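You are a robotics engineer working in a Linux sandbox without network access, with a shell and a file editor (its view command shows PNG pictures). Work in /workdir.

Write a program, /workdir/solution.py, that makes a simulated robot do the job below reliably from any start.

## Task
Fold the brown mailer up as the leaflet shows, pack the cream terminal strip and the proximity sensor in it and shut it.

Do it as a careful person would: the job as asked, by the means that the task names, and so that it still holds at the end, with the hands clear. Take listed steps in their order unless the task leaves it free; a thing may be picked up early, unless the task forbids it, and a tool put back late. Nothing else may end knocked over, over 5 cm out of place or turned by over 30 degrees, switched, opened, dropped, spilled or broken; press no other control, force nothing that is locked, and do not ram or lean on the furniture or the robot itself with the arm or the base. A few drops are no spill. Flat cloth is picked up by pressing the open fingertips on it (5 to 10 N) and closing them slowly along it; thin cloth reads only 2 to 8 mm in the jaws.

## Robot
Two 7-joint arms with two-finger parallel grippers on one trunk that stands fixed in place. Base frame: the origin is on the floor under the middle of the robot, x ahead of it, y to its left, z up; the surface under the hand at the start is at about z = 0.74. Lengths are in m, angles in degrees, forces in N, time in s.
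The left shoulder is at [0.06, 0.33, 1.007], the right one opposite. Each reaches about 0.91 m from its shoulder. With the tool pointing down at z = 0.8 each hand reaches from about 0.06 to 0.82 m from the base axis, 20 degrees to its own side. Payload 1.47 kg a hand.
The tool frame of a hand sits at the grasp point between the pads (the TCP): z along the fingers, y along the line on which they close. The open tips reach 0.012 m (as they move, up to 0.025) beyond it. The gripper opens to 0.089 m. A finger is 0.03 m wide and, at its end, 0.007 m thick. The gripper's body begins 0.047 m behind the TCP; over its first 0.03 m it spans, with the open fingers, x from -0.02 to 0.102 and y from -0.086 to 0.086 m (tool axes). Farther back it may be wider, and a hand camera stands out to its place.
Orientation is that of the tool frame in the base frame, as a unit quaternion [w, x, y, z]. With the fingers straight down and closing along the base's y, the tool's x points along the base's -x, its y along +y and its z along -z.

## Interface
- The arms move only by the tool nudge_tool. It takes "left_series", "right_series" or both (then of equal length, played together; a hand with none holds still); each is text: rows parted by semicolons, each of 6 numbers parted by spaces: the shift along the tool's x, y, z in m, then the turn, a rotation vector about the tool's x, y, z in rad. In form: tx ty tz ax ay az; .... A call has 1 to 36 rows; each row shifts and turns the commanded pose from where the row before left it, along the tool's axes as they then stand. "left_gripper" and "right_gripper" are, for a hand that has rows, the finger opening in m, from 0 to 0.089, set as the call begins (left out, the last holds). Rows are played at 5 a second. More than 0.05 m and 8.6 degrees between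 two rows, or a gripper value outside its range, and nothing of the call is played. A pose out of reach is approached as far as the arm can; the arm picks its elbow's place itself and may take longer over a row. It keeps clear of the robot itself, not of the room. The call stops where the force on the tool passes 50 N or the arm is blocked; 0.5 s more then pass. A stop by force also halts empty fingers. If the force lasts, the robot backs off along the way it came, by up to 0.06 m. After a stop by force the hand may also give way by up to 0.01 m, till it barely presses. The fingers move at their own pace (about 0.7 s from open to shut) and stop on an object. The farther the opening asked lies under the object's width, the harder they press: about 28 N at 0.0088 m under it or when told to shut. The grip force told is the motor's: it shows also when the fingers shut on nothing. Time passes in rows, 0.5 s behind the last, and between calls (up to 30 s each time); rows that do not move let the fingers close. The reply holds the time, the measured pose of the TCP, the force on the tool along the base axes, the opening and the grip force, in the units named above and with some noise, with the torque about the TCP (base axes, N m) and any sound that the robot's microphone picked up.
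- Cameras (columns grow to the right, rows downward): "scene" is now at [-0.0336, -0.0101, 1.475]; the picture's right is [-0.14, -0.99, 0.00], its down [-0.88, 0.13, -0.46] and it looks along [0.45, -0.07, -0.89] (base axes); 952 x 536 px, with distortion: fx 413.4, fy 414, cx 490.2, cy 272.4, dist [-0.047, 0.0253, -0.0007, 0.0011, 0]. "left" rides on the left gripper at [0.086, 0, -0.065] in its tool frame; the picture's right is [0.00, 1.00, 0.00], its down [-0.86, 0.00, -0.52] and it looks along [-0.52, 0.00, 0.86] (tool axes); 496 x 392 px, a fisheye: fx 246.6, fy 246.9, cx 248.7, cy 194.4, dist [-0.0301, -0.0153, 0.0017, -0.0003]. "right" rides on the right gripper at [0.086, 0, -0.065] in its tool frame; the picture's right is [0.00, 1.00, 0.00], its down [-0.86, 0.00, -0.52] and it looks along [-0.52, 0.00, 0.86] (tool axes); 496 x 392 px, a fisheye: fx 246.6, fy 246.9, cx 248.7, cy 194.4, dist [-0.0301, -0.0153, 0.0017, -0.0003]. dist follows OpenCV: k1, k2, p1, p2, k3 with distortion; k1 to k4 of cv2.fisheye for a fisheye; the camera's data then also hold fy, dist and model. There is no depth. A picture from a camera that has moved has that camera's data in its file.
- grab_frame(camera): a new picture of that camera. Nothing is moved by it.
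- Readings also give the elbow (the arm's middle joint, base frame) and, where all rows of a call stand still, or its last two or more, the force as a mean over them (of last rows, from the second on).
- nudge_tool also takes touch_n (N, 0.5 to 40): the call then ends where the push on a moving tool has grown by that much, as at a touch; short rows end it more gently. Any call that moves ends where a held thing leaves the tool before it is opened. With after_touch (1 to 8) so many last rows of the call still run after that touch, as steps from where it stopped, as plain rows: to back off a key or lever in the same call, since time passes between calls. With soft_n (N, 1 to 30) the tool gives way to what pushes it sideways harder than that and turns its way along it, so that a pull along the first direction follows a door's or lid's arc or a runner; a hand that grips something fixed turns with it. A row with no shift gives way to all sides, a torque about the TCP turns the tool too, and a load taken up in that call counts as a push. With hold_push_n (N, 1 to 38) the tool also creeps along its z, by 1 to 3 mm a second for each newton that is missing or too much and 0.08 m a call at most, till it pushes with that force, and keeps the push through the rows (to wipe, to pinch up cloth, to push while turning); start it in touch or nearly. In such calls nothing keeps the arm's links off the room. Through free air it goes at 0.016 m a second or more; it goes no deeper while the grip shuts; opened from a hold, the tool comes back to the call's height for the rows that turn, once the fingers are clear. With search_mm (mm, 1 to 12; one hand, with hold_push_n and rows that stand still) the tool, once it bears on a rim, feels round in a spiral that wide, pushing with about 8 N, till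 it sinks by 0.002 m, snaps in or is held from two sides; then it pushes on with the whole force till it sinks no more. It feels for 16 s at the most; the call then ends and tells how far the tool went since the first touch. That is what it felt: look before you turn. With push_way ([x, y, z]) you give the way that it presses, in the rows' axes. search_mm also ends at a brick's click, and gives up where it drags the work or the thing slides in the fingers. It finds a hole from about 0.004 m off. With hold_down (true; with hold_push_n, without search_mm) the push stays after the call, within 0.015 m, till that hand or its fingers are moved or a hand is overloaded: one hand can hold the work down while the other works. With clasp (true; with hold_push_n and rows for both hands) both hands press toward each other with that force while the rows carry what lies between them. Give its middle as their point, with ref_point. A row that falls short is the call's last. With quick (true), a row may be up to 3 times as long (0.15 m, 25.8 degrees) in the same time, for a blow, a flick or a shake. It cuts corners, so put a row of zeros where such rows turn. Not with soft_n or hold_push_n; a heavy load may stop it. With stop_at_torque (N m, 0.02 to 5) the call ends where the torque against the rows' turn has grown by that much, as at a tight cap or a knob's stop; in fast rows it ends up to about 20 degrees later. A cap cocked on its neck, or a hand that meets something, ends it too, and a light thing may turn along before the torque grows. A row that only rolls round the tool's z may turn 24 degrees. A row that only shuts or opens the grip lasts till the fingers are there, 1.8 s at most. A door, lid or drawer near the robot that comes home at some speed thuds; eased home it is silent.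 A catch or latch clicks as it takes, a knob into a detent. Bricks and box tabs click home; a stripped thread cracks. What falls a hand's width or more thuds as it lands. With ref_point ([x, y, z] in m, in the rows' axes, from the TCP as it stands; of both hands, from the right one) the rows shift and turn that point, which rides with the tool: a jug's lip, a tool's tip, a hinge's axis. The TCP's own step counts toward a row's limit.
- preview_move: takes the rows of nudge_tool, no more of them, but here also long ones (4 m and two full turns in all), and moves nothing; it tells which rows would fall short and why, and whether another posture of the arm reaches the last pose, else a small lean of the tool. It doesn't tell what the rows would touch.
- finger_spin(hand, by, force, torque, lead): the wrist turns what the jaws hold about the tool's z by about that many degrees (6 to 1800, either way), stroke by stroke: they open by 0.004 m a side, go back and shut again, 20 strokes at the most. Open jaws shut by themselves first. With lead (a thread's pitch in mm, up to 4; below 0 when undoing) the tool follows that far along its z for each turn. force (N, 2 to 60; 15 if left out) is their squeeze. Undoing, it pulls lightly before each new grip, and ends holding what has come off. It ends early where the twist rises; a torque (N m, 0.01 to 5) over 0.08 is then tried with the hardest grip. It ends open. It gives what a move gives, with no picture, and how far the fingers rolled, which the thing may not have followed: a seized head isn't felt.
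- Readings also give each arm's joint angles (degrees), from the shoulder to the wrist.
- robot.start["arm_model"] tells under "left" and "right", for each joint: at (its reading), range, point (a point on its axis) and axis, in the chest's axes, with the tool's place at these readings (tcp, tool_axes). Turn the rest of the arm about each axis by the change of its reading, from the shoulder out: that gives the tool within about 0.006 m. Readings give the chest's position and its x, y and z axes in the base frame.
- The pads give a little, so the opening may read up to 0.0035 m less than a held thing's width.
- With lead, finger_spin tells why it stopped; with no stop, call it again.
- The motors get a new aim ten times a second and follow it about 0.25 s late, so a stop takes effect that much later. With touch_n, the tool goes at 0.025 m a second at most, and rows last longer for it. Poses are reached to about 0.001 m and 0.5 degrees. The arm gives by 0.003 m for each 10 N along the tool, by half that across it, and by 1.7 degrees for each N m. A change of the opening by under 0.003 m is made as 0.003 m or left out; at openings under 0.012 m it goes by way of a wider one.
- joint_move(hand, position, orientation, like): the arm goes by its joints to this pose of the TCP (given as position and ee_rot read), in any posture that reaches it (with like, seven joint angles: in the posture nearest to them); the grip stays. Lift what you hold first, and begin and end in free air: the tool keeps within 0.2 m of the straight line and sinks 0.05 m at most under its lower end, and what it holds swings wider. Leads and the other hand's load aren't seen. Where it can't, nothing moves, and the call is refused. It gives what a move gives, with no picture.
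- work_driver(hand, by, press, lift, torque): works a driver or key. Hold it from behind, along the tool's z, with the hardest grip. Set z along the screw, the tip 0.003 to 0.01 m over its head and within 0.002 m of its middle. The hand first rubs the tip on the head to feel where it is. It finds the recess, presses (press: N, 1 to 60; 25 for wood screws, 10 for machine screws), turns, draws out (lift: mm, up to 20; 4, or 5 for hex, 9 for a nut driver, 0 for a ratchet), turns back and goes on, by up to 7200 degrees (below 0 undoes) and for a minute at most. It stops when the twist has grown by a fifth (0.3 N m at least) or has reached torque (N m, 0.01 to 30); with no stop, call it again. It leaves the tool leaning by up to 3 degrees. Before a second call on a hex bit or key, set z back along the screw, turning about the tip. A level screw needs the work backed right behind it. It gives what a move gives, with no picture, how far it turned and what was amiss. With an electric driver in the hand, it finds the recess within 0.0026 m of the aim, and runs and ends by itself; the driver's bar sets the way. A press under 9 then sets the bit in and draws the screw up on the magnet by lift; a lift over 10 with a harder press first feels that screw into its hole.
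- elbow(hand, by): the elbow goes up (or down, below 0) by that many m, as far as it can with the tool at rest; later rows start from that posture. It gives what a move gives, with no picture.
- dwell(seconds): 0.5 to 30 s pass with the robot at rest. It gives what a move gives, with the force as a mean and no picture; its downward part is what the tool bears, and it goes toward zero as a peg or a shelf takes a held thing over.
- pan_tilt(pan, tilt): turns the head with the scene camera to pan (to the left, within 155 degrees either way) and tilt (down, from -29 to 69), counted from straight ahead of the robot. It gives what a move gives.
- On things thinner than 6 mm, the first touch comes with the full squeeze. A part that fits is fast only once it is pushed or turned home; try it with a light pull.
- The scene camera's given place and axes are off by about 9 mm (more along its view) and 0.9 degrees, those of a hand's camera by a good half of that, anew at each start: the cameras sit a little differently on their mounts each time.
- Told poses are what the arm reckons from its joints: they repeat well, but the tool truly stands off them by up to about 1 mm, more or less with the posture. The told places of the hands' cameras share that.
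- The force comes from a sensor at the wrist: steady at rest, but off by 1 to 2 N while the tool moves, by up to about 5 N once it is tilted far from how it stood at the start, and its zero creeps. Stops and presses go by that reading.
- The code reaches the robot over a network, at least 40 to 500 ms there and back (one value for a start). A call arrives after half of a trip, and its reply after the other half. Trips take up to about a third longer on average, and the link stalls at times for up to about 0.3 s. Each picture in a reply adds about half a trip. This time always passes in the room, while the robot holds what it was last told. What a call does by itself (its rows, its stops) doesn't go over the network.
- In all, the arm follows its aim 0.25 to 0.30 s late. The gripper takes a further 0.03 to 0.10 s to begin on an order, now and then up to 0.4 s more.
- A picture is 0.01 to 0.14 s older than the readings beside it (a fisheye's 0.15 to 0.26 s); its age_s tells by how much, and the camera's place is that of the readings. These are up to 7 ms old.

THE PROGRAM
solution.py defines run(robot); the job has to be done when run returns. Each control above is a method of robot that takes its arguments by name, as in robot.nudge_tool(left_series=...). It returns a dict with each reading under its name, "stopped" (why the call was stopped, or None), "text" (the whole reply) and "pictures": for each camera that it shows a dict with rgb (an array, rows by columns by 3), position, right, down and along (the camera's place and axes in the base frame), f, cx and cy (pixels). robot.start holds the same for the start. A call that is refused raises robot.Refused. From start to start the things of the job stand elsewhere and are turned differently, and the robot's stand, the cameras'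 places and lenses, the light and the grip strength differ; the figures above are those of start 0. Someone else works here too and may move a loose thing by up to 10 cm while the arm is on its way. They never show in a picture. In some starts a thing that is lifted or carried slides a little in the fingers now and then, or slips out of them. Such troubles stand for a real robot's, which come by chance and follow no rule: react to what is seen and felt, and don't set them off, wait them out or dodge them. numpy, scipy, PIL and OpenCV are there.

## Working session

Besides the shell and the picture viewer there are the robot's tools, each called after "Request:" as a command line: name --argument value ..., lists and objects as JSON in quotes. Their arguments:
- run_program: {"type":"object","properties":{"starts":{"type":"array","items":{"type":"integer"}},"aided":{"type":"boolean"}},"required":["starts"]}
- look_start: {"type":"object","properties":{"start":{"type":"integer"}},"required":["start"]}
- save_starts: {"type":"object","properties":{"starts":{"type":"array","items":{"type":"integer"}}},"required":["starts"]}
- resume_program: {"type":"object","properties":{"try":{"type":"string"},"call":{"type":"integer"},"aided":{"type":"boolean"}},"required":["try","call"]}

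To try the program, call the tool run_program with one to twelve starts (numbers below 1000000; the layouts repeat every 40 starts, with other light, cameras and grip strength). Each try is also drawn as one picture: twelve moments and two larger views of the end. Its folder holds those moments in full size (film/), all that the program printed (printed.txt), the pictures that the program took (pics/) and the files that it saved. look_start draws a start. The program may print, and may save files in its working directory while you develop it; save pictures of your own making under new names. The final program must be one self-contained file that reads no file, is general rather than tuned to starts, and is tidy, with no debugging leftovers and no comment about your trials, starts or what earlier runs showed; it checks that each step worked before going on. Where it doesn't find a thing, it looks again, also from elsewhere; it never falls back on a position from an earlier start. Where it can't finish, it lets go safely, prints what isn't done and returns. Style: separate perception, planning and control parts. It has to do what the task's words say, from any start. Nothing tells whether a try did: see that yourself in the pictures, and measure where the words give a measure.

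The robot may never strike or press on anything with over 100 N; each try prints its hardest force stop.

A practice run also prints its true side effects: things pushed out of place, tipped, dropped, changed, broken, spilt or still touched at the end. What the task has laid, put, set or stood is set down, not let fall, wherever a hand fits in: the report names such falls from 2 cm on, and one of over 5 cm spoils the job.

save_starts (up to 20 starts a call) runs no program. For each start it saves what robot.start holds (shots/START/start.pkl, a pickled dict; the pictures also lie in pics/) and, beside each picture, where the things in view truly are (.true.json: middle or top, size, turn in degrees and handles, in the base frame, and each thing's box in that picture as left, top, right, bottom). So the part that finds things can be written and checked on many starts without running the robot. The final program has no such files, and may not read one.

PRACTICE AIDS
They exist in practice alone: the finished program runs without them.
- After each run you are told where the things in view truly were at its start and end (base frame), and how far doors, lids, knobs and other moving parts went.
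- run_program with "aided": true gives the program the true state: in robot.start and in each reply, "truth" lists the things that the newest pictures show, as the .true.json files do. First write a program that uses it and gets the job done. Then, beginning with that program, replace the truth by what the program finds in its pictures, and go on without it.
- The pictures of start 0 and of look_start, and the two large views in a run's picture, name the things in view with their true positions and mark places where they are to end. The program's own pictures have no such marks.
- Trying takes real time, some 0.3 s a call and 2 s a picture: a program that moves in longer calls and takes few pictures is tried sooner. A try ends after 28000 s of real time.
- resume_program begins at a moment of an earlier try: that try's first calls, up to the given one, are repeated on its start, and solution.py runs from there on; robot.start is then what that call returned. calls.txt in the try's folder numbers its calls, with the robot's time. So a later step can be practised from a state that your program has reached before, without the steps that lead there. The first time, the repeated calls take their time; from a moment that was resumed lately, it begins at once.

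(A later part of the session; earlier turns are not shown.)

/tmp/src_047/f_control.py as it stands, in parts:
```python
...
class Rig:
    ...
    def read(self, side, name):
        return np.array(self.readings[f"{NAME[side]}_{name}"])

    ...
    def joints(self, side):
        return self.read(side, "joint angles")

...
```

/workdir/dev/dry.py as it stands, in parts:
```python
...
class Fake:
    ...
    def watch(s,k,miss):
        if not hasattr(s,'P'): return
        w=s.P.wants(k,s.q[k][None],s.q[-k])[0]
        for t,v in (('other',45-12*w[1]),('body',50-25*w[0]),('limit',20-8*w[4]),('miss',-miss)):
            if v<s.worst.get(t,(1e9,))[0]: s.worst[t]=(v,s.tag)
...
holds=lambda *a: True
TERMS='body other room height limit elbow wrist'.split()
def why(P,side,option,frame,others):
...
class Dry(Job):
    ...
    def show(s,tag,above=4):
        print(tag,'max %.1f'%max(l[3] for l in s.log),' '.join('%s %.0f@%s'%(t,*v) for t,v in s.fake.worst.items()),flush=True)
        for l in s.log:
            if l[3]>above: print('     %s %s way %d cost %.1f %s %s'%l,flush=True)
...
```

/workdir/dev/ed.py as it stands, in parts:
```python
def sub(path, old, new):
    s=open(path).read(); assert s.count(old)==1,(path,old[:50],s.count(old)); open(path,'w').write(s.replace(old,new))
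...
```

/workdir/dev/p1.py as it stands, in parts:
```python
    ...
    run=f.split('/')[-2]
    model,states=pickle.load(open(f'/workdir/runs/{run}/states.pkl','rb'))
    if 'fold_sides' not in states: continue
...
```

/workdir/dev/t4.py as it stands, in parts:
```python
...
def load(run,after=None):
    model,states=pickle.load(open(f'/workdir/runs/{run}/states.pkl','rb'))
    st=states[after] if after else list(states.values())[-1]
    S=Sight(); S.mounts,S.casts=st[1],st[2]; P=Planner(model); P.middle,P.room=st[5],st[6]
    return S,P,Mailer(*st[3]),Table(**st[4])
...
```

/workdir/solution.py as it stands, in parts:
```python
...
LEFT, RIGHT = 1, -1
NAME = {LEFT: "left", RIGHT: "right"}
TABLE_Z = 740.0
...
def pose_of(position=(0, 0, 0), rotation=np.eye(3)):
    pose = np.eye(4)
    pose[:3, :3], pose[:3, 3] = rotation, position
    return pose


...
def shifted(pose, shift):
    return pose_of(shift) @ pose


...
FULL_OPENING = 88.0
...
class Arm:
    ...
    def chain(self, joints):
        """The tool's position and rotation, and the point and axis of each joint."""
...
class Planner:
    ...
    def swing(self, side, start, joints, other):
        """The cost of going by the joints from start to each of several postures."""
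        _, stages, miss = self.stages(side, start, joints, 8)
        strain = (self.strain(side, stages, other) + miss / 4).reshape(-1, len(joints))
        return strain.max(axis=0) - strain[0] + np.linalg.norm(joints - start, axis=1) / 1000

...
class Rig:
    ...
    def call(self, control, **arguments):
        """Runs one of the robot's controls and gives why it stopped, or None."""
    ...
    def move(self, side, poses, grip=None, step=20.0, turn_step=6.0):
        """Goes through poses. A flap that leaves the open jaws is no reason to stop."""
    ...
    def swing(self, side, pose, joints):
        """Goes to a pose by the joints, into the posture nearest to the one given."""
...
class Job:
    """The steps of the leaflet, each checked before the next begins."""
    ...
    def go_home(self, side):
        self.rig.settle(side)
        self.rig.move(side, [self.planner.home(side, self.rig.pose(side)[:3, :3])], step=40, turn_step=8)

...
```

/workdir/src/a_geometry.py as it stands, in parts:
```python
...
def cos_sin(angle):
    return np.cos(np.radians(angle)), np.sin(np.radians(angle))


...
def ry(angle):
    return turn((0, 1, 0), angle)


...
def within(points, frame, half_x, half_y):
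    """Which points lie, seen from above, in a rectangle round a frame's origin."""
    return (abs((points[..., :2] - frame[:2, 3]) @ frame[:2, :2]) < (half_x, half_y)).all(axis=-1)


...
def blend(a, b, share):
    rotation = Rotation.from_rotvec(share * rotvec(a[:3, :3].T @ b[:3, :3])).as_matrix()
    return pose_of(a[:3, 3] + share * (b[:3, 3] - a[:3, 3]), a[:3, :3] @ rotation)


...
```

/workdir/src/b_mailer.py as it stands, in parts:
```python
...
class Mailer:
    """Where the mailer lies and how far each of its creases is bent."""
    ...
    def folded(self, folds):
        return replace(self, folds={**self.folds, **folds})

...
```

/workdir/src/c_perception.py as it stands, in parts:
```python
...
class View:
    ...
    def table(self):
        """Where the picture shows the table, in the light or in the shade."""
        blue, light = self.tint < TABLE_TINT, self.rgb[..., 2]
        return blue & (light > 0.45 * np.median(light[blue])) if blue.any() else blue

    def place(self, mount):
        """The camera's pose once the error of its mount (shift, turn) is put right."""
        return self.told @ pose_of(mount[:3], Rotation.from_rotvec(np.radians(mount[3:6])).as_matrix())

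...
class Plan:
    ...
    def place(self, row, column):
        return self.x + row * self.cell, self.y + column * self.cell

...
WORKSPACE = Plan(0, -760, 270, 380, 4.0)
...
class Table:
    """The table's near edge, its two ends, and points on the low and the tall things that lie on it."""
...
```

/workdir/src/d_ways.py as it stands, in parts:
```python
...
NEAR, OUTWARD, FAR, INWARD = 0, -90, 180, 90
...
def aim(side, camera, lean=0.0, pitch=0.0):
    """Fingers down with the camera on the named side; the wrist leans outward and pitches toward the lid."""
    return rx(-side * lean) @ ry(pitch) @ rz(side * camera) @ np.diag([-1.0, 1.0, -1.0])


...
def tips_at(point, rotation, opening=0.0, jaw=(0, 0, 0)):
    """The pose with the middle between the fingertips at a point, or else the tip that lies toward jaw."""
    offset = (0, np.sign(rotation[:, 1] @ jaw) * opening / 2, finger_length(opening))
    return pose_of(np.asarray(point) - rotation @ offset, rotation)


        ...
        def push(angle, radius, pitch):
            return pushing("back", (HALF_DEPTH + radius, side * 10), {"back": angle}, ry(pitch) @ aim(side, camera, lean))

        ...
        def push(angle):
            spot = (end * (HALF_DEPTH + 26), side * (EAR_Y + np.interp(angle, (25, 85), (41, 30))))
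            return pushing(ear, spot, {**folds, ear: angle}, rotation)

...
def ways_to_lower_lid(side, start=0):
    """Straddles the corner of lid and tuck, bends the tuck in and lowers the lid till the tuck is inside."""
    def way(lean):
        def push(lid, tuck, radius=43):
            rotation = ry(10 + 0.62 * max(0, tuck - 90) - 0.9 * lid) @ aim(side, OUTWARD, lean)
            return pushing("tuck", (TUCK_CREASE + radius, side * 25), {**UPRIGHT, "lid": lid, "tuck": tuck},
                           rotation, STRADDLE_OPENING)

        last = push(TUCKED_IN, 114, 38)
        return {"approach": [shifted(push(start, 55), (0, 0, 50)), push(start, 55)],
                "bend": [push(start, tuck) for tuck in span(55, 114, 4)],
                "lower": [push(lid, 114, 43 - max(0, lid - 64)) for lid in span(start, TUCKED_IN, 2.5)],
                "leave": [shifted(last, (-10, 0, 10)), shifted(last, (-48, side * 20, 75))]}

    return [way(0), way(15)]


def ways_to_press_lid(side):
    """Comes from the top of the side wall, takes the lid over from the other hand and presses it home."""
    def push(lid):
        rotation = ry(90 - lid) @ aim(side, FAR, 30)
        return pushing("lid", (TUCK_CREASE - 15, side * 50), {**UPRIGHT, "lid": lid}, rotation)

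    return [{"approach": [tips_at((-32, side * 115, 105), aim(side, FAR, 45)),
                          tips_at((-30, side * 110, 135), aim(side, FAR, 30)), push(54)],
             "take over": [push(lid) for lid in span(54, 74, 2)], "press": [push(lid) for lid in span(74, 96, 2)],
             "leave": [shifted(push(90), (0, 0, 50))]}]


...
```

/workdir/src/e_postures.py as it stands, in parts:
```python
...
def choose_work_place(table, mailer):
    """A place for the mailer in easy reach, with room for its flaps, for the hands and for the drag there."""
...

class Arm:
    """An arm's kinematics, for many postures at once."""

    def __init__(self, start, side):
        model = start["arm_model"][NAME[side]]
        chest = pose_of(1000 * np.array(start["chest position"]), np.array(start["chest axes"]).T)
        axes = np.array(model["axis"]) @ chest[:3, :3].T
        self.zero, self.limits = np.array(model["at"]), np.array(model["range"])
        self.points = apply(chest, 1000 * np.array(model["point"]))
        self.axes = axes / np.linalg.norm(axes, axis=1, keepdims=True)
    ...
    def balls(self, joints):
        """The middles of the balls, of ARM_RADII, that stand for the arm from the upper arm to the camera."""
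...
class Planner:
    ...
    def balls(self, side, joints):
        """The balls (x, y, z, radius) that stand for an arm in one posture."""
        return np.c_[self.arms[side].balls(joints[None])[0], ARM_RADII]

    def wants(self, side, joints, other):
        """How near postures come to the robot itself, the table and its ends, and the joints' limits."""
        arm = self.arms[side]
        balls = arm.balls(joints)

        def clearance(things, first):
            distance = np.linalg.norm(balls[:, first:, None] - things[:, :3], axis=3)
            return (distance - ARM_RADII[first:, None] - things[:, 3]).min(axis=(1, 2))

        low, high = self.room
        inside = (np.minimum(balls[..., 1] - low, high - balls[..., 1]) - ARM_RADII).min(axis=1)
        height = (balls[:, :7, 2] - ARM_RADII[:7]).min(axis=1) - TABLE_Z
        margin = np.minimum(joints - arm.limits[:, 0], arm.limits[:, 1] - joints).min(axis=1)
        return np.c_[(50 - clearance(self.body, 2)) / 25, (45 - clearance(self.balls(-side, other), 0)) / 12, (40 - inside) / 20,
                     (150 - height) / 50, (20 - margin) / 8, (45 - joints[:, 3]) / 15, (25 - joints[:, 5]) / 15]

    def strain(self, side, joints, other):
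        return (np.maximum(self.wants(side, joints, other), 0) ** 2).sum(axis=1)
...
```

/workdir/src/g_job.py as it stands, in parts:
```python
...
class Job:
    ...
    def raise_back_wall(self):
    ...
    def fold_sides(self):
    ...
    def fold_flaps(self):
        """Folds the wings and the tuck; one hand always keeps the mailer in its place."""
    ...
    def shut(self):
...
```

```bash
cd /workdir; cat > /tmp/e1.py <<'E'
exec(open('/workdir/dev/dry.py').read())
import collections
# elbow angles met in the real runs, by step
best=collections.defaultdict(list)
for d in sorted(glob.glob('runs/04[789]*')):
    try: J=pickle.load(open(d+'/joints.pkl','rb'))
    except Exception: continue
    L={int(l.split()[0]):l.split()[2] for l in open(d+'/log.txt') if l[:3].strip().isdigit() and 'FIND' not in l}
    for n,side,q in J:
        if q[3]>148 or abs(q[2])>115: best[L.get(n)].append((q[3],d[5:],q))
for k,v in best.items():
    v.sort(reverse=True); print(k,len(v),v[0][1:], max(abs(x[2][2]) for x in v))
E
python3 /tmp/e1.py; nproc
```

```text
fold_ear 50 ('048_start6', [-18.0, -2.0, 13.0, 164.0, 79.0, 57.0, 112.0]) 117.0
swing 17 ('048_start16', [-51.0, -57.0, 26.0, 158.0, 67.0, 50.0, -161.0]) 147.0
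roll_in/under 25 ('048_start42', [-41.0, -7.0, 35.0, 169.0, 102.0, 56.0, -82.0]) 119.0
roll_in/raise 27 ('048_start42', [-23.0, -27.0, 39.0, 170.0, 110.0, 50.0, -60.0]) 104.0
roll_in 271 ('048_start42', [-28.0, -19.0, 38.0, 170.0, 110.0, 50.0, -70.0]) 127.0
roll_in/over 16 ('049_start49', [77.0, -65.0, -88.0, 166.0, -99.0, 42.0, 83.0]) 127.0
pick_up 19 ('047_start20', [66.0, -79.0, -86.0, 157.0, -89.0, 91.0, -36.0]) 88.0
look 34 ('049_start51', [56.0, -55.0, -46.0, 163.0, -53.0, 69.0, -82.0]) 83.0
pick_up/hover 4 ('047_start13', [61.0, -58.0, -62.0, 152.0, -61.0, 82.0, -52.0]) 64.0
lay_in 36 ('049_start51', [66.0, -31.0, -74.0, 166.0, -74.0, 39.0, -69.0]) 90.0
raise_front_wall/bend 7 ('047_start25', [-134.0, -59.0, 141.0, 79.0, 55.0, 109.0, 93.0]) 141.0
raise_front_wall 9 ('047_start25', [-86.0, -35.0, 117.0, 101.0, 33.0, 64.0, 112.0]) 142.0
roll_in/approach 20 ('048_start42', [-51.0, -3.0, 27.0, 166.0, 86.0, 58.0, -84.0]) 118.0
go_home 6 ('047_start16', [137.0, 36.0, -154.0, 137.0, 24.0, 59.0, -28.0]) 156.0
roll_in/clear 10 ('049_start49', [85.0, -58.0, -68.0, 162.0, -81.0, 62.0, 83.0]) 112.0
roll_in/press 9 ('049_start49', [87.0, -57.0, -72.0, 162.0, -84.0, 60.0, 85.0]) 100.0
let_go/leave 30 ('049_start47', [-9.0, -60.0, 67.0, 165.0, 44.0, 31.0, 116.0]) 115.0
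lift_front_edge/approach 6 ('048_start43', [-35.0, -32.0, 88.0, 158.0, 60.0, 34.0, 77.0]) 121.0
lift_front_edge 33 ('048_start43', [-34.0, -19.0, 86.0, 161.0, 44.0, 23.0, 89.0]) 123.0
lift_front_edge/touch 6 ('048_start43', [-38.0, -32.0, 91.0, 158.0, 62.0, 33.0, 76.0]) 123.0
lift_front_edge/seat 9 ('048_start43', [-33.0, -19.0, 85.0, 162.0, 45.0, 22.0, 89.0]) 123.0
raise_front_wall/pinch 1 ('047_start25', [-87.0, -35.0, 117.0, 101.0, 33.0, 64.0, 112.0]) 117.0
raise_front_wall/lay 5 ('049_start51', [9.0, -21.0, 57.0, 165.0, 63.0, 25.0, 94.0]) 124.0
raise_front_wall/drag 6 ('049_start51', [-12.0, 4.0, 52.0, 151.0, 25.0, 17.0, 106.0]) 120.0
raise_front_wall/ease 6 ('049_start51', [-12.0, 4.0, 53.0, 152.0, 24.0, 16.0, 107.0]) 121.0
let_go 17 ('049_start51', [-30.0, -33.0, 88.0, 159.0, 7.0, 3.0, 147.0]) 121.0
approach 14 ('049_start49', [-38.0, -52.0, 57.0, 160.0, 70.0, 66.0, 68.0]) 80.0
approach/approach 15 ('049_start49', [-38.0, -19.0, 66.0, 161.0, 74.0, 32.0, 59.0]) 120.0
hold_down/touch 4 ('047_start25', [-3.0, -6.0, 18.0, 157.0, 90.0, 38.0, -48.0]) 94.0
hold_down 3 ('047_start25', [-4.0, -6.0, 17.0, 157.0, 91.0, 39.0, -49.0]) 26.0
shut/bend 1 ('047_start25', [-127.0, -65.0, 126.0, 36.0, 50.0, 116.0, 96.0]) 126.0
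shut 3 ('047_start25', [-3.0, -8.0, 17.0, 158.0, 88.0, 39.0, -45.0]) 36.0
shut/press 2 ('048_start6', [-1.0, -2.0, 36.0, 150.0, 68.0, 23.0, -22.0]) 36.0
lift_front_edge/free 6 ('048_start43', [-9.0, -45.0, 54.0, 158.0, 42.0, 55.0, 90.0]) 68.0
raise_front_wall/rock 2 ('049_start51', [2.0, -30.0, 48.0, 155.0, 47.0, 43.0, 98.0]) 48.0
pinch 11 ('049_start49', [-37.0, -20.0, 66.0, 161.0, 75.0, 32.0, 59.0]) 120.0
fold_ear/ease 10 ('048_start6', [-20.0, 6.0, 15.0, 154.0, 77.0, 55.0, 115.0]) 24.0
pinch/set 6 ('049_start49', [-42.0, -16.0, 67.0, 158.0, 66.0, 35.0, 64.0]) 120.0
fold_ear/bend 9 ('049_start49', [-22.0, 12.0, 9.0, 151.0, 71.0, 58.0, 111.0]) 117.0
reach_for/hover 8 ('049_start51', [56.0, -55.0, -46.0, 163.0, -53.0, 69.0, -82.0]) 64.0
carry 11 ('049_start49', [58.0, -81.0, -70.0, 160.0, -77.0, 80.0, -133.0]) 74.0
tuck_in/bend 7 ('048_start41', [-109.0, -38.0, 120.0, 93.0, 37.0, 95.0, 94.0]) 130.0
tuck_in/lower 6 ('049_start49', [-30.0, -51.0, 79.0, 161.0, 66.0, 30.0, 89.0]) 98.0
tuck_in 2 ('048_start6', [-6.0, -3.0, 24.0, 152.0, 81.0, 42.0, -46.0]) 26.0
survey 1 ('049_start44', [-111.0, 52.0, 129.0, 122.0, -38.0, 95.0, -152.0]) 129.0
tuck_in/approach 1 ('049_start44', [-113.0, -43.0, 120.0, 75.0, 38.0, 92.0, 102.0]) 120.0
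give_up 2 ('049_start49', [-21.0, -61.0, 66.0, 162.0, 56.0, 42.0, 96.0]) 79.0
withdraw 1 ('049_start49', [-23.0, -67.0, 48.0, 151.0, 40.0, 61.0, 96.0]) 48.0
lay_in/lower 1 ('049_start51', [153.0, -31.0, -116.0, 136.0, -67.0, 38.0, -91.0]) 116.0
release 1 ('049_start51', [153.0, -31.0, -116.0, 136.0, -67.0, 38.0, -91.0]) 116.0
2
```

```bash
cd /workdir; cat > /tmp/e2.py <<'E'
exec(open('/workdir/dev/dry.py').read())
seen={}
for d in sorted(glob.glob('runs/04*')):
    try: model,st=pickle.load(open(d+'/states.pkl','rb'))
    except Exception: continue
    if 'survey' in st and 'tall' in st['survey'][4]: seen[int(d.split('start')[1])%40]=(d,st['survey'])
def terms(table,mailer,place):
    def area_within(points, frame, boxes):
        return np.any([within(points, frame, *box) for box in boxes], axis=0).sum() * WORKSPACE.cell ** 2
    drag = [blend(mailer.frame, place.frame, share) for share in (0.25, 0.5, 0.75)]
    swept = sum(area_within(table.low, frame, [(64, 232), (100, 146)]) for frame in drag)
    return np.array([swept/200, area_within(table.low, place.frame, [(75, 245), (135, 190)])/100, area_within(table.tall, place.frame, [(215, 170), (110, 330)])/100, area_within(table.tall, place.frame, [(245, 200), (110, 470)])/3000])
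for n,(d,s) in sorted(seen.items()):
    t=Table(**s[4]); m=Mailer(*s[3]); p=choose_work_place(t,m)
    print(n,d[5:],'from %.0f %.0f %.0f'%(m.x,m.y,m.yaw),'to %.0f %.0f %.0f'%(p.x,p.y,p.yaw),'edge %.0f'%t.edge,terms(t,m,p),'| at 458:',terms(t,m,replace(p,x=458)) if p.x<450 else '')
E
python3 /tmp/e2.py; sed -n 1,326p src/c_perception.py | grep -n "def survey_table" 
```

```text
0 044_start0 from 329 31 13 to 434 30 0 edge 184 [0. 0. 0. 5.] | at 458: [ 0.   0.  10.1  7.3]
1 048_start41 from 361 -121 -20 to 434 -60 0 edge 184 [0.  0.5 0.  3.8] | at 458: [0.  0.3 4.5 5.9]
2 048_start42 from 375 -92 26 to 422 15 6 edge 184 [0.  0.  0.  0.9] | at 458: [0.  0.  7.8 4.5]
3 048_start43 from 389 -78 12 to 434 15 6 edge 188 [0.  0.3 0.  1.5] | at 458: [0.  0.  0.6 4.2]
4 049_start44 from 569 -59 1 to 502 0 0 edge 424 [0. 0. 0. 0.] | at 458: 
5 049_start45 from 374 -154 7 to 446 -60 0 edge 184 [0.  0.  0.  4.2] | at 458: [0.  0.  0.  5.8]
6 048_start6 from 385 -51 -3 to 434 15 6 edge 184 [0.  0.  0.3 1.8] | at 458: [0.  0.  2.4 4.4]
7 049_start47 from 428 -163 -3 to 446 -105 -6 edge 228 [0.  0.  0.  1.9] | at 458: [0.  0.  0.  2.6]
8 048_start8 from 312 -92 -8 to 434 -75 -6 edge 184 [0.  0.  0.  4.1] | at 458: [0.  0.  1.8 6.5]
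9 049_start49 from 346 -179 -16 to 422 -150 -6 edge 184 [0.  0.  0.  3.9] | at 458: [ 0.   0.  21.8  9.1]
10 049_start50 from 419 -51 28 to 458 15 0 edge 280 [0.  0.  0.  0.2] | at 458: 
11 049_start51 from 303 19 -5 to 422 30 0 edge 180 [0.  0.  0.  4.1] | at 458: [ 0.   0.  13.3  8.9]
12 049_start52 from 479 -134 -22 to 470 -30 0 edge 276 [0.  0.  0.  0.3] | at 458: 
13 047_start13 from 374 -197 13 to 470 -75 0 edge 188 [0.  0.  0.  5.5] | at 458: 
14 049_start54 from 486 -87 11 to 470 30 0 edge 280 [0.  0.  0.  0.2] | at 458: 
16 048_start16 from 594 31 18 to 498 0 0 edge 420 [0. 0. 0. 0.] | at 458: 
20 047_start20 from 376 -200 -36 to 446 -45 0 edge 184 [0.  0.  0.  3.8] | at 458: [0.  0.  0.  4.4]
25 047_start25 from 429 -70 2 to 458 15 0 edge 276 [0.  0.  0.  0.6] | at 458: 
30 045_start30 from 458 -246 24 to 470 -75 0 edge 280 [0.  0.  0.  0.3] | at 458: 
208:    def survey_table(self, view, mailer):
```

```bash
cd /workdir; cat > /tmp/probe.py <<'E'

import pickle
np.set_printoptions(suppress=True, precision=0, linewidth=200)
def run(robot):
    job = Job(robot); rig, P = job.rig, job.planner
    for side in NAME:
        pose = rig.pose(side)
        rig.move(side, [shifted(pose, (0, 0, max(0, TABLE_Z + 300 - pose[2, 3])))], FULL_OPENING)
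        job.go_home(side)
    rig.call("pan_tilt", pan=0, tilt=58)
    side = RIGHT; arm = P.arms[side]
    out = open('out.txt', 'w'); data = []
    def go(q):
        p, R, _, _ = arm.chain(q[None])
        try: rig.swing(side, pose_of(p[0], R[0]), q)
        except Failed as f: return str(f)[-90:]
    def via(q):
        s = rig.joints(side); n = 1 + int(np.abs(q - s).max() / 35)
        for i in range(n): r = go(s + (q - s) * (i + 1) / n)
        return r
    for q3, q2, q5 in [(a, b, c) for a in (40, 60, 75, 90, 105, -60, -90) for b, c in ((-55, 70), (-55, 20), (-25, 45), (-25, 100))]:
        q = np.array([-15 if q3 > 0 else 55, q2, q3, 135, q5 * np.sign(q3), 25 if q2 < -40 else 0, 90 * np.sign(q3)], float)
        r = via(q); line = '%s %s:' % (q, r or '')
        for q4 in (152, 158, 162, 166, 170, 174, 178):
            q[3] = q4
            p = arm.chain(q[None])[0][0]
            if p[2] < 830: line += ' low'; break
            r = go(q); dev = np.abs(rig.joints(side) - q).max()
            data.append((q.copy(), rig.joints(side), r))
            line += ' %d:%.0f' % (q4, dev) + (r or '')
            if r or dev > 4: break
        print(line, file=out)
        q[3] = 135; via(q)
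    out.close(); pickle.dump(data, open('probe.pkl', 'wb'))
E
cat src/[a-z]_*.py /tmp/probe.py > solution.py; python3 -m py_compile solution.py
```

```text
(no output)
```

Request:
run_program --starts '[44]' --aided true

```text
start 44: the program ran to its end; ended at 266 s after 197 calls; force stops 0; side effects: none; picture: runs/053_start44/film.png
truly, at the start (base frame, m): brown mailer middle [0.568, -0.058, 0.741], turned -89.0 degrees; cream terminal strip middle [0.608, 0.336, 0.748], turned -148.0 degrees; brown mailer inside top [0.572, -0.058, 0.743], turned -89.0 degrees; proximity sensor middle [0.62, -0.351, 0.752], turned -97.0 degrees; brown mailer right inner wall middle [0.573, -0.253, 0.741], turned to 0.0 degrees (shut 90.0, open 0.0); brown mailer right wall top middle [0.572, -0.218, 0.741], turned to 0.0 degrees (shut 90.0, open 0.0); brown mailer right outer wall middle [0.571, -0.183, 0.741], turned to -0.0 degrees (shut 90.0, open 0.0); brown mailer right front ear middle [0.485, -0.175, 0.741], turned to -0.0 degrees (shut 90.0, open 0.0); folded grey t-shirt middle [0.653, 0.731, 0.769], turned -89.0 degrees; brown mailer right back ear middle [0.658, -0.171, 0.741], turned to 0.0 degrees (shut 90.0, open 0.0); folded grey t-shirt middle [0.659, 0.738, 0.75], turned -91.0 degrees; brown mailer front wall middle [0.481, -0.061, 0.741], turned to 0.0 degrees (shut 90.0, open 0.0); brown mailer right lid wing middle [0.746, -0.159, 0.741], turned to 0.0 degrees (shut 90.0, open 0.0); yellow cloth middle [0.766, -0.479, 0.757], its own corners [[0.867, -0.454, 0.748], [0.846, -0.534, 0.741], [0.714, -0.515, 0.741], [0.717, -0.379, 0.741]], 29% lying open; brown mailer back wall middle [0.656, -0.056, 0.741], turned to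 -0.0 degrees (shut 90.0, open 0.0); brown mailer lid middle [0.743, -0.054, 0.741], turned to -0.0 degrees (shut 90.0, open 0.0)
truly, at the end (base frame, m): brown mailer middle [0.568, -0.058, 0.741], turned -89.0 degrees; cream terminal strip middle [0.608, 0.336, 0.748], turned -148.0 degrees; brown mailer inside top [0.572, -0.058, 0.743], turned -89.0 degrees; proximity sensor middle [0.62, -0.351, 0.752], turned -97.0 degrees; yellow cloth middle [0.766, -0.479, 0.757], its own corners [[0.867, -0.454, 0.748], [0.846, -0.534, 0.741], [0.714, -0.515, 0.741], [0.717, -0.379, 0.741]], 29% lying open; brown mailer right inner wall middle [0.573, -0.253, 0.741], turned to 0.0 degrees (shut 90.0, open 0.0); brown mailer right wall top middle [0.572, -0.218, 0.741], turned to 0.0 degrees (shut 90.0, open 0.0); brown mailer right outer wall middle [0.571, -0.183, 0.741], turned to -0.0 degrees (shut 90.0, open 0.0); brown mailer right front ear middle [0.485, -0.175, 0.741], turned to -0.0 degrees (shut 90.0, open 0.0); brown mailer left inner wall middle [0.564, 0.136, 0.741], turned to 0.0 degrees (shut 90.0, open 0.0); brown mailer right back ear middle [0.658, -0.171, 0.741], turned to 0.0 degrees (shut 90.0, open 0.0)
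truly, parts that move: brown mailer right inner wall turns from 90 (shut) to 0 (open) degrees: 0 at the start, 0 to 0 on the way, 0 at the end; brown mailer right wall top turns from 90 (shut) to 0 (open) degrees: 0 at the start, 0 to 0 on the way, 0 at the end; brown mailer right outer wall turns from 90 (shut) to 0 (open) degrees: -0 at the start, -0 to -0 on the way, -0 at the end; brown mailer right front ear turns from 90 (shut) to 0 (open) degrees: -0 at the start, -0 to -0 on the way, -0 at the end; brown mailer right back ear turns from 90 (shut) to 0 (open) degrees: 0 at the start, 0 to 0 on the way, 0 at the end; brown mailer front wall turns from 90 (shut) to 0 (open) degrees: 0 at the start, 0 to 0 on the way, 0 at the end; brown mailer right lid wing turns from 90 (shut) to 0 (open) degrees: 0 at the start, 0 to 0 on the way, 0 at the end; brown mailer back wall turns from 90 (shut) to 0 (open) degrees: -0 at the start, -0 to -0 on the way, -0 at the end
```

```bash
cd /workdir; cat runs/053_start44/out.txt | cut -c1-300
```

```text
[-15. -55.  40. 135.  70.  25.  90.] : 152:1 158:2 162:1 166:1 170:1 174:4the robot refused joint_move: it found no way there; nothing moved
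[-15. -55.  40. 135.  20.  25.  90.] : 152:1 158:2 162:1 166:2 170:2 174:2 178:4the robot refused joint_move: it found no way there; nothing moved
[-15. -25.  40. 135.  45.   0.  90.] : 152:2 158:2 162:2 166:3 170:3 174:4 low
[-15. -25.  40. 135. 100.   0.  90.] : 152:2 158:2 162:1 166:2 170:3 low
[-15. -55.  60. 135.  70.  25.  90.] : 152:0 158:2 162:1 166:1 170:4the robot refused joint_move: it found no way there; nothing moved
[-15. -55.  60. 135.  20.  25.  90.] : 152:1 158:1 162:1 166:2 170:4the robot refused joint_move: it found no way there; nothing moved
[-15. -25.  60. 135.  45.   0.  90.] : 152:2 158:3 162:3 166:3 170:4the robot refused joint_move: it found no way there; nothing moved
[-15. -25.  60. 135. 100.   0.  90.] : 152:3 158:4 162:3 166:5the robot refused joint_move: it found no way there; nothing moved
[-15. -55.  75. 135.  70.  25.  90.] : 152:2 158:2 162:4the robot refused joint_move: it found no way there; nothing moved
[-15. -55.  75. 135.  20.  25.  90.] : 152:0 158:0 162:1 166:1 170:4the robot refused joint_move: it found no way there; nothing moved
[-15. -25.  75. 135.  45.   0.  90.] : 152:2 158:2 162:2 166:4the robot refused joint_move: it found no way there; nothing moved
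[-15. -25.  75. 135. 100.   0.  90.] : 152:2 158:1 162:4the robot refused joint_move: it found no way there; nothing moved
[-15. -55.  90. 135.  70.  25.  90.] the robot refused joint_move: it found no way there; nothing moved: 152:1 158:1 162:4the robot refused joint_move: it found no way there; nothing moved
[-15. -55.  90. 135.  20.  25.  90.] the robot refused joint_move: it found no way there; nothing moved: 152:0 158:1 162:1 166:1 170:4the robot refused joint_move: it found no way there; nothing moved
[-15. -25.  90. 135.  45.   0.  90.] : 152:2 158:2 low
[-15. -25.  90. 135. 100.   0.  90.] : 152:1 158:1 low
[-15. -55. 105. 135.  70.  25.  90.] the robot refused joint_move: it found no way there; nothing moved: low
[-15. -55. 105. 135.  20.  25.  90.] the robot refused joint_move: it found no way there; nothing moved: low
[-15. -25. 105. 135.  45.   0.  90.] the robot refused joint_move: it found no way there; nothing moved: 152:1 low
[-15. -25. 105. 135. 100.   0.  90.] : low
[ 55. -55. -60. 135. -70.  25. -90.] : 152:2 158:2 162:2 166:2 170:3 174:2 178:2
[ 55. -55. -60. 135. -20.  25. -90.] : 152:0 158:0 162:0 166:1 170:0 174:1 178:1
[ 55. -25. -60. 135. -45.   0. -90.] : 152:3 158:3 162:3 166:4 170:4 low
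[  55.  -25.  -60.  135. -100.    0.  -90.] : 152:3 158:2 162:4
[ 55. -55. -90. 135. -70.  25. -90.] : 152:1 158:1 162:1 low
[ 55. -55. -90. 135. -20.  25. -90.] : 152:1 158:0 162:0 166:0 170:0 low
[ 55. -25. -90. 135. -45.   0. -90.] : 152:2 158:3 low
[  55.  -25.  -90.  135. -100.    0.  -90.] : 152:2 158:2 low
```

```bash
cd /workdir; cat dev/ed.py; python3 - <<'E'
exec(open('dev/ed.py').read())
sub('src/e_postures.py','''        margin = np.minimum(joints - arm.limits[:, 0], arm.limits[:, 1] - joints).min(axis=1)
        return np.c_[(50 - clearance(self.body, 2)) / 25, (45 - clearance(self.balls(-side, other), 0)) / 12, (40 - inside) / 20,
                     (150 - height) / 50, (20 - margin) / 8, (45 - joints[:, 3]) / 15, (25 - joints[:, 5]) / 15]
''','''        margin = np.minimum(joints - arm.limits[:, 0], arm.limits[:, 1] - joints).min(axis=1)
        return np.c_[(50 - clearance(self.body, 2)) / 25, (45 - clearance(self.balls(-side, other), 0)) / 12, (40 - inside) / 20,
                     (150 - height) / 50, (20 - margin) / 8, (45 - joints[:, 3]) / 15, (25 - joints[:, 5]) / 15,
                     (8 - fold_margin(joints)) / 3]
''')
sub('src/e_postures.py','''class Arm:
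''','''def fold_margin(joints):
    """How much farther the elbow can fold before the wrist meets the upper arm, whose housing bulges to one side."""
    upper, fore = cos_sin(np.maximum(joints[:, [2, 4]], 0))[1].T ** 2
    return 180 - upper * (12 + 11 * fore) - joints[:, 3]


class Arm:
''')
sub('dev/dry.py',"('miss',-miss)):","('fold',8-3*w[7]),('miss',-miss)):")
sub('dev/dry.py',"limit elbow wrist'","limit elbow wrist fold'")
E
cat > /tmp/sw2.py <<'E'
exec(open('/workdir/dev/dry.py').read())
holds_doubled_card=lambda *a: True
Job.measure_lid=lambda s: 90
for place in eval(sys.argv[1]):
    j=Dry(6,place); j.rig.opening=lambda side: 7.0
    j.mailer=j.mailer.folded({'lid':0})
    j.raise_back_wall(); j.fold_sides(); j.fold_flaps(); j.shut(); j.show(place,5)
    print('      ',[l[1:4] for l in j.log if l[0]=='tuck_in'])
E
(python3 /tmp/sw2.py "[(418,-148,-7),(410,-170,-7),(412,34,1),(430,-75,-8)]" > /tmp/a.txt &  python3 /tmp/sw2.py "[(446,-106,-8),(447,-58,-2),(425,15,8),(470,-30,-4)]" > /tmp/b.txt; wait); cat /tmp/a.txt /tmp/b.txt
```

```text
def sub(path, old, new):
    s=open(path).read(); assert s.count(old)==1,(path,old[:50],s.count(old)); open(path,'w').write(s.replace(old,new))
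def between(path, a, b, new):
    s=open(path).read(); assert s.count(a)==1,(path,a,s.count(a)); i=s.index(a); j=s.index(b,i) if b else len(s); open(path,'w').write(s[:i]+new+s[j:])
A,B,P,W,K,C,J=['/workdir/src/'+n for n in 'a_geometry.py b_mailer.py c_perception.py d_ways.py e_postures.py f_control.py g_job.py'.split()]
H='/workdir/dev/hook.py'
(418, -148, -7) max 10.2 other 30@tuck_in body -17@tuck_in limit 0@tuck_in fold 1@roll_in miss -4@tuck_in
     pinch_front l way 0 cost 6.8 [ 47. -33. -37. 128.   1.  76.  96.] 
     roll_in r way 0 cost 6.2 [-71. -22.  34. 132.  62.  96. 140.] room 3@approach fold 5@roll limit 2@leave
     fold_flaps r way 0 cost 10.2 [-29. -17.  -0. 126.  41.  91. -29.] 
     tuck_in l way 0 cost 9.9 [ 71. -36. -49. 119. -22.  96. 113.] body 8@leave
       [('l', 0, np.float64(9.855111156389622))]
(410, -170, -7) max 21.3 other 30@tuck_in body 9@tuck_in limit 1@tuck_in fold -3@tuck_in miss -0@roll_in
     pinch_front l way 0 cost 9.3 [ 47. -33. -37. 128.   1.  76.  96.] 
     roll_in r way 0 cost 8.7 [-71. -22.  34. 132.  62.  96. 140.] room 7@approach fold 8@roll limit 1@leave
     fold_flaps l way 0 cost 21.3 [ 10. -22. -16. 131.  39.  83. -21.] 
     tuck_in r way 0 cost 20.8 [  5. -19. -17. 118.  -6.  90.  87.] limit 6@leave wrist 3@lower fold 13@lower body 3@leave
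       [('r', 0, np.float64(20.82318119477762))]
(412, 34, 1) max 6.6 other 30@tuck_in body 6@tuck_in limit 11@roll_in fold 1@tuck_in miss -0@roll_in
     fold_flaps r way 0 cost 6.6 [-21. -20.   2. 129.  42.  89. -27.] 
     tuck_in l way 0 cost 6.1 [-66. -26.  41. 118.  12.  91.  61.] body 2@lower wrist 1@lower fold 3@leave
       [('l', 0, np.float64(6.117141641503455))]
(430, -75, -8) max 8.4 other 30@tuck_in body 12@roll_in limit 1@roll_in fold 2@roll_in miss -0@tuck_in
     pinch_front l way 0 cost 8.4 [ 34. -29. -30. 127.   6.  78.  88.] 
     roll_in r way 0 cost 7.8 [-79. -25.  40. 132.  64.  99. 139.] fold 5@over body 3@roll limit 5@leave
       [('r', 0, np.float64(4.114823378732777))]
(446, -106, -8) max 5.7 other 30@tuck_in body 10@tuck_in limit 2@tuck_in fold 5@roll_in miss -0@roll_in
     pinch_front l way 0 cost 5.4 [ 29. -27. -24. 128.   9.  77.  87.] 
     fold_flaps r way 0 cost 5.7 [-28. -17.  -0. 127.  41.  90. -28.] 
     tuck_in l way 0 cost 5.3 [ 71. -36. -49. 119. -22.  96. 112.] body 3@leave wrist 1@lower
       [('l', 0, np.float64(5.269898361757604))]
(447, -58, -2) max 5.2 other 30@tuck_in body 48@tuck_in limit 14@tuck_in fold 3@tuck_in miss -0@roll_in
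     pinch_front l way 0 cost 5.2 [ 41. -33. -37. 128.   1.  76.  96.] 
       [('r', 0, np.float64(3.607717774868096))]
(425, 15, 8) max 4.0 other 30@tuck_in body 5@tuck_in limit 13@fold_ears fold 8@tuck_in miss -2@roll_in
       [('l', 0, np.float64(3.5492825088242137))]
(470, -30, -4) max 3.8 other 28@roll_in body 13@tuck_in limit 21@fold_ears fold 8@roll_in miss -0@roll_in
       [('l', 0, np.float64(3.412547293138652))]
```

```bash
cd /workdir; sed -i 's/    return \[way(0), way(15)\]/    return [way(0), way(-15), way(15)]/' src/d_ways.py
cat > /tmp/sw3.py <<'E'
exec(open('/workdir/dev/dry.py').read())
holds_doubled_card=lambda *a: True
Job.measure_lid=lambda s: 90
for place in eval(sys.argv[1]):
    j=Dry(6,place); j.rig.opening=lambda side: 7.0
    j.mailer=j.mailer.folded({'lid':0,'back':90})
    j.fold_flaps(); j.shut(); j.show(place,5)
    print('      ',[l[1:4] for l in j.log if l[0]=='tuck_in'])
E
(python3 /tmp/sw3.py "[(418,-148,-7),(410,-170,-7),(412,34,1),(430,-75,-8)]" > /tmp/a.txt &  python3 /tmp/sw3.py "[(446,-106,-8),(447,-58,-2),(425,15,8),(470,-30,-4),(500,0,0)]" > /tmp/b.txt; wait); cat /tmp/a.txt /tmp/b.txt
```

```text
(418, -148, -7) max 3.0 other 17@tuck_in body 64@tuck_in limit 12@tuck_in fold 6@tuck_in miss -0@tuck_in
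       [('r', 1, np.float64(2.5685209740569777))]
(410, -170, -7) max 6.3 other 17@tuck_in body 53@tuck_in limit 8@tuck_in fold 4@tuck_in miss -0@tuck_in
     fold_flaps l way 0 cost 6.3 [ 10. -22. -16. 131.  39.  83. -21.] 
     tuck_in r way 1 cost 5.9 [-30. -20.  16. 121. -11.  86.  82.] limit 2@lower fold 2@leave
       [('r', 1, np.float64(5.890832794545968))]
(412, 34, 1) max 6.6 other 30@tuck_in body 6@tuck_in limit 13@tuck_in fold 1@tuck_in miss -0@tuck_in
     fold_flaps r way 0 cost 6.6 [-10. -20.  -7. 130.  40.  87. -25.] 
     tuck_in l way 0 cost 6.1 [-66. -26.  41. 118.  12.  91.  61.] body 2@lower wrist 1@lower fold 3@leave
       [('l', 0, np.float64(6.117141641503186))]
(430, -75, -8) max 3.0 other 17@tuck_in body 9@tuck_in limit 18@tuck_in fold 11@tuck_in miss -0@tuck_in
       [('r', 1, np.float64(2.632771825334838))]
(446, -106, -8) max 5.7 other 30@tuck_in body 10@tuck_in limit 2@tuck_in fold 19@tuck_in miss -0@tuck_in
     fold_flaps r way 0 cost 5.7 [-28. -17.  -0. 127.  41.  90. -28.] 
     tuck_in l way 0 cost 5.3 [ 71. -36. -49. 119. -22.  96. 112.] body 3@leave wrist 1@lower
       [('l', 0, np.float64(5.269898361757604))]
(447, -58, -2) max 4.0 other 30@tuck_in body 48@tuck_in limit 14@tuck_in fold 3@tuck_in miss -0@tuck_in
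       [('r', 0, np.float64(3.5993391871882343))]
(425, 15, 8) max 4.0 other 30@tuck_in body 5@tuck_in limit 17@tuck_in fold 8@tuck_in miss -0@tuck_in
       [('l', 0, np.float64(3.5492825088242137))]
(470, -30, -4) max 3.1 other 30@tuck_in body 23@tuck_in limit 18@tuck_in fold 8@tuck_in miss -0@tuck_in
       [('r', 0, np.float64(2.715790507487675))]
(500, 0, 0) max 3.1 other 30@tuck_in body 31@tuck_in limit 9@tuck_in fold 21@tuck_in miss -0@tuck_in
       [('r', 0, np.float64(2.7440316805272933))]
```

```bash
cd /workdir; sed -i 's/    return \[way(0), way(-15), way(15)\]/    return [way(0), way(-13), way(15)]/' src/d_ways.py
python3 - <<'E'
exec(open('dev/ed.py').read())
sub(W,"rotation = ry(90 - lid) @ aim(side, FAR, 30)","rotation = ry(90 - lid) @ aim(side, FAR, 35)")
sub(W,"tips_at((-30, side * 110, 135), aim(side, FAR, 30)), push(54)]","tips_at((-30, side * 110, 135), aim(side, FAR, 35)), push(54)]")
E
(python3 /tmp/sw3.py "[(418,-148,-7),(410,-170,-7),(412,34,1),(430,-75,-8)]" > /tmp/a.txt &  python3 /tmp/sw3.py "[(446,-106,-8),(447,-58,-2),(425,15,8),(470,-30,-4),(500,0,0)]" > /tmp/b.txt; wait); cat /tmp/a.txt /tmp/b.txt; cat /tmp/g1.py; sed -n 1,60p dev/geo.py
```

```text
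(418, -148, -7) max 3.9 other 22@tuck_in body 59@tuck_in limit 11@tuck_in fold 4@tuck_in miss -0@tuck_in
       [('r', 1, np.float64(3.4868161391671917))]
(410, -170, -7) max 7.3 other 22@tuck_in body 48@tuck_in limit 8@tuck_in fold 2@tuck_in miss -0@tuck_in
     fold_flaps l way 0 cost 7.3 [ 10. -22. -16. 131.  39.  83. -21.] 
     tuck_in r way 1 cost 6.9 [-30. -20.  16. 121.  -9.  86.  82.] fold 4@leave limit 2@leave
       [('r', 1, np.float64(6.86585089397325))]
(412, 34, 1) max 5.9 other 22@tuck_in body -8@tuck_in limit 16@tuck_in fold 9@tuck_in miss -0@tuck_in
     fold_flaps r way 0 cost 5.9 [-10. -20.  -7. 130.  40.  87. -25.] 
     tuck_in l way 1 cost 5.4 [-59. -27.  39. 122.   1.  84.  66.] body 4@lower
       [('l', 1, np.float64(5.421922525305607))]
(430, -75, -8) max 4.5 other 33@tuck_in body 29@tuck_in limit 13@tuck_in fold 3@tuck_in miss -0@tuck_in
       [('r', 0, np.float64(4.1172367401266445))]
(446, -106, -8) max 3.8 other 22@tuck_in body 105@tuck_in limit 0@tuck_in fold 19@tuck_in miss -140@tuck_in
       [('r', 1, np.float64(3.4110311192543668))]
(447, -58, -2) max 3.6 other 22@tuck_in body 33@tuck_in limit 17@tuck_in fold 11@tuck_in miss -0@tuck_in
       [('r', 1, np.float64(3.1484735292521338))]
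(425, 15, 8) max 4.0 other 33@tuck_in body 5@tuck_in limit 17@tuck_in fold 8@tuck_in miss -0@tuck_in
       [('l', 0, np.float64(3.5492825088242137))]
(470, -30, -4) max 3.1 other 33@tuck_in body 23@tuck_in limit 18@tuck_in fold 8@tuck_in miss -0@tuck_in
       [('r', 0, np.float64(2.715790507487675))]
(500, 0, 0) max 3.1 other 33@tuck_in body 31@tuck_in limit 9@tuck_in fold 21@tuck_in miss -0@tuck_in
       [('r', 0, np.float64(2.7440316805272933))]
import sys
G={}
exec(open('/workdir/dev/geo.py').read(),G)
exec(open('/workdir/dev/t4.py').read())
def worst(poses,A,skip=(),o=0):
    out={}
    for p in poses:
        for d,k,n,pt in G['clear'](p[:3,3],p[:3,:3],o,A,200):
            if n in skip: continue
            if (k,n) not in out or d<out[k,n][0]: out[k,n]=(d,pt)
    return sorted(((v[0],k,v[1]) for k,v in out.items()),key=lambda t:t[0])[:5]
if __name__=='__main__':
  for B in (66,72,80):
    folds={'front':89.5,'back':B}
    for i,w in enumerate(ways_to_fold_ears(1,folds)):
        for leg in ('bend back','bend front'):
            A={'F':89.5,'B':B+3}
            r=worst(w[leg][::3]+w[leg][-1:],A,('lbe','lfe'))
            print(B,i,leg,' | '.join('%s-%s %.0f'%(*k,d) for d,k,p in r))
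import numpy as np, cv2
exec(open('/workdir/dev/lib0.py').read().split('class Kin')[0])
def _side(s):
    n = 'l' if s > 0 else 'r'
    m = lambda P: [(x, s * y) for x, y in P]
    return {
     n + 'fe': ('F', (0, s * 90), (s, 0), m([(-59.5, 90), (-59.5, 140), (-99, 140), (-113, 117), (-116, 90)])),
     n + 'be': ('B', (0, s * 90), (s, 0), m([(59.5, 90), (59.5, 140), (99, 140), (113, 117), (116, 90)])),
     n + 'o': ('base', (0, s * 93.3), (s, 0), m([(-56, 93.3), (56, 93.3), (56, 156.3), (-56, 156.3)])),
     n + 't': (n + 'o', (0, s * 156.3), (s, 0), m([(-54, 156.3), (54, 156.3), (54, 163.2), (-54, 163.2)])),
     n + 'i': (n + 't', (0, s * 163.2), (s, 0), m([(-52, 163.2), (52, 163.2), (49, 223), (-49, 223)])),
     n + 'w': ('lid', (0, s * 82), (s, 0), m([(123, 82), (220, 82), (202, 134), (158, 134)]))}
PAN = {'base': (None, None, None, [(-56.5, -93.3), (56.5, -93.3), (56.5, 93.3), (-56.5, 93.3)]),
       'F': ('base', (-56.5, 0), (0, 1), [(-56.5, -90), (-117.3, -90), (-117.3, 90), (-56.5, 90)]),
       'B': ('base', (56.5, 0), (0, -1), [(56.5, -90), (119.3, -90), (119.3, 90), (56.5, 90)]),
       'lid': ('B', (119.3, 0), (0, -1), [(119.3, -82), (229, -82), (229, 82), (119.3, 82)]),
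       'tuck': ('lid', (229, 0), (0, -1), [(229, -78), (275, -78), (286, -66), (286, 66), (275, 78), (229, 78)]),
       **_side(1), **_side(-1)}
def poses(A, base=None):
    T = {'base': base or (np.eye(3), np.zeros(3))}
    for k, (par, pv, ax, _) in PAN.items():
        if par:
            R, t = T[par]; Q = turn((*ax, 0), A.get(k, 0)); c = np.array([*pv, 1.5])
            T[k] = R @ Q, t + R @ (c - Q @ c)
    return T
def _box(x, y, z, st=3.):
    g = [np.linspace(a, b, int(abs(b - a) / st) + 2) for a, b in (x, y, z)]
    G = np.stack(np.meshgrid(*g, indexing='ij'), -1); m = np.ones(G.shape[:3], bool); m[1:-1, 1:-1, 1:-1] = False
    return G[m]
def _prism(poly, ax, w, st=3.):
    out = []
    for a, b in zip(poly, poly[1:] + poly[:1]):
        a, b = np.array(a, float), np.array(b, float)
        for u in np.linspace(0, 1, int(np.linalg.norm(b - a) / st) + 2):
            p = a + u * (b - a)
            for v in np.linspace(-w, w, int(2 * w / st) + 2): out.append((p[0], v, p[1]) if ax == 'y' else (v, p[0], p[1]))
    return np.array(out)
def _cyl(r, z0, z1):
    return np.array([(r * np.cos(a), r * np.sin(a), z) for a in np.linspace(0, 6.28, 48) for z in np.arange(z0, z1, 5.)])
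def tipl(o): return 24.5 + (np.sqrt(55**2 - (o / 2 - 9)**2) - np.sqrt(55**2 - 81))
_G = {}
def gripper(o):
    if o in _G: return _G[o]
    L = tipl(o); h = o / 2; u = o / 89.
    f = _prism([(h, L), (h + 4, L), (h + 7, L - 4), (h + 7, L - 10), (h + 12.5, L - 10), (h + 12.5, L - 40), (h, L - 40)], 'x', 15, 2.)
    el = (50 + 36 * np.sin(u * 1.5), -36 - 28 * u ** 1.5)
    k = _prism([(h + 2, L - 40), (h + 13, L - 40), (h + 24, L - 54 + 4 * u), el, (el[0], el[1] - 11), (45, -47 - 30 * u), (8 + 25 * u, -47)], 'x', 14)
    mir = np.array([1, -1, 1])
    _G[o] = {'f+': f, 'f-': f * mir, 'link': np.vstack([k, k * mir]),
        'body': np.vstack([_box((-25, 25), (-50, 50), (-47, -80), 4), _box((-33, 33), (-50, 50), (-80, -150), 5)]),
        'block': _box((-57, -32), (-19, 19), (-118, -77)),
        'cam': np.vstack([_prism([(70, -73), (88, -63), (95, -63), (109, -85), (89, -96)], 'y', 20), _prism([(35, -123), (80, -94), (74, -85), (35, -110)], 'y', 15)]),
        'wrist': np.vstack([_cyl(40, -192, -150), _cyl(46, -290, -192)])}
    return _G[o]
def pdist(P, poly):
    poly = np.array(poly, float); q = P[:, :2]; d = np.full(len(P), 1e9); ins = np.ones(len(P), bool)
    e = np.roll(poly, -1, 0) - poly; sg = np.sign((poly[:, 0] * e[:, 1] - poly[:, 1] * e[:, 0]).sum())
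    for a, v in zip(poly, e):
        w = q - a; t = np.clip(w @ v / (v @ v), 0, 1); d = np.minimum(d, np.linalg.norm(w - t[:, None] * v, axis=1))
        ins &= sg * (v[0] * w[:, 1] - v[1] * w[:, 0]) >= 0
```

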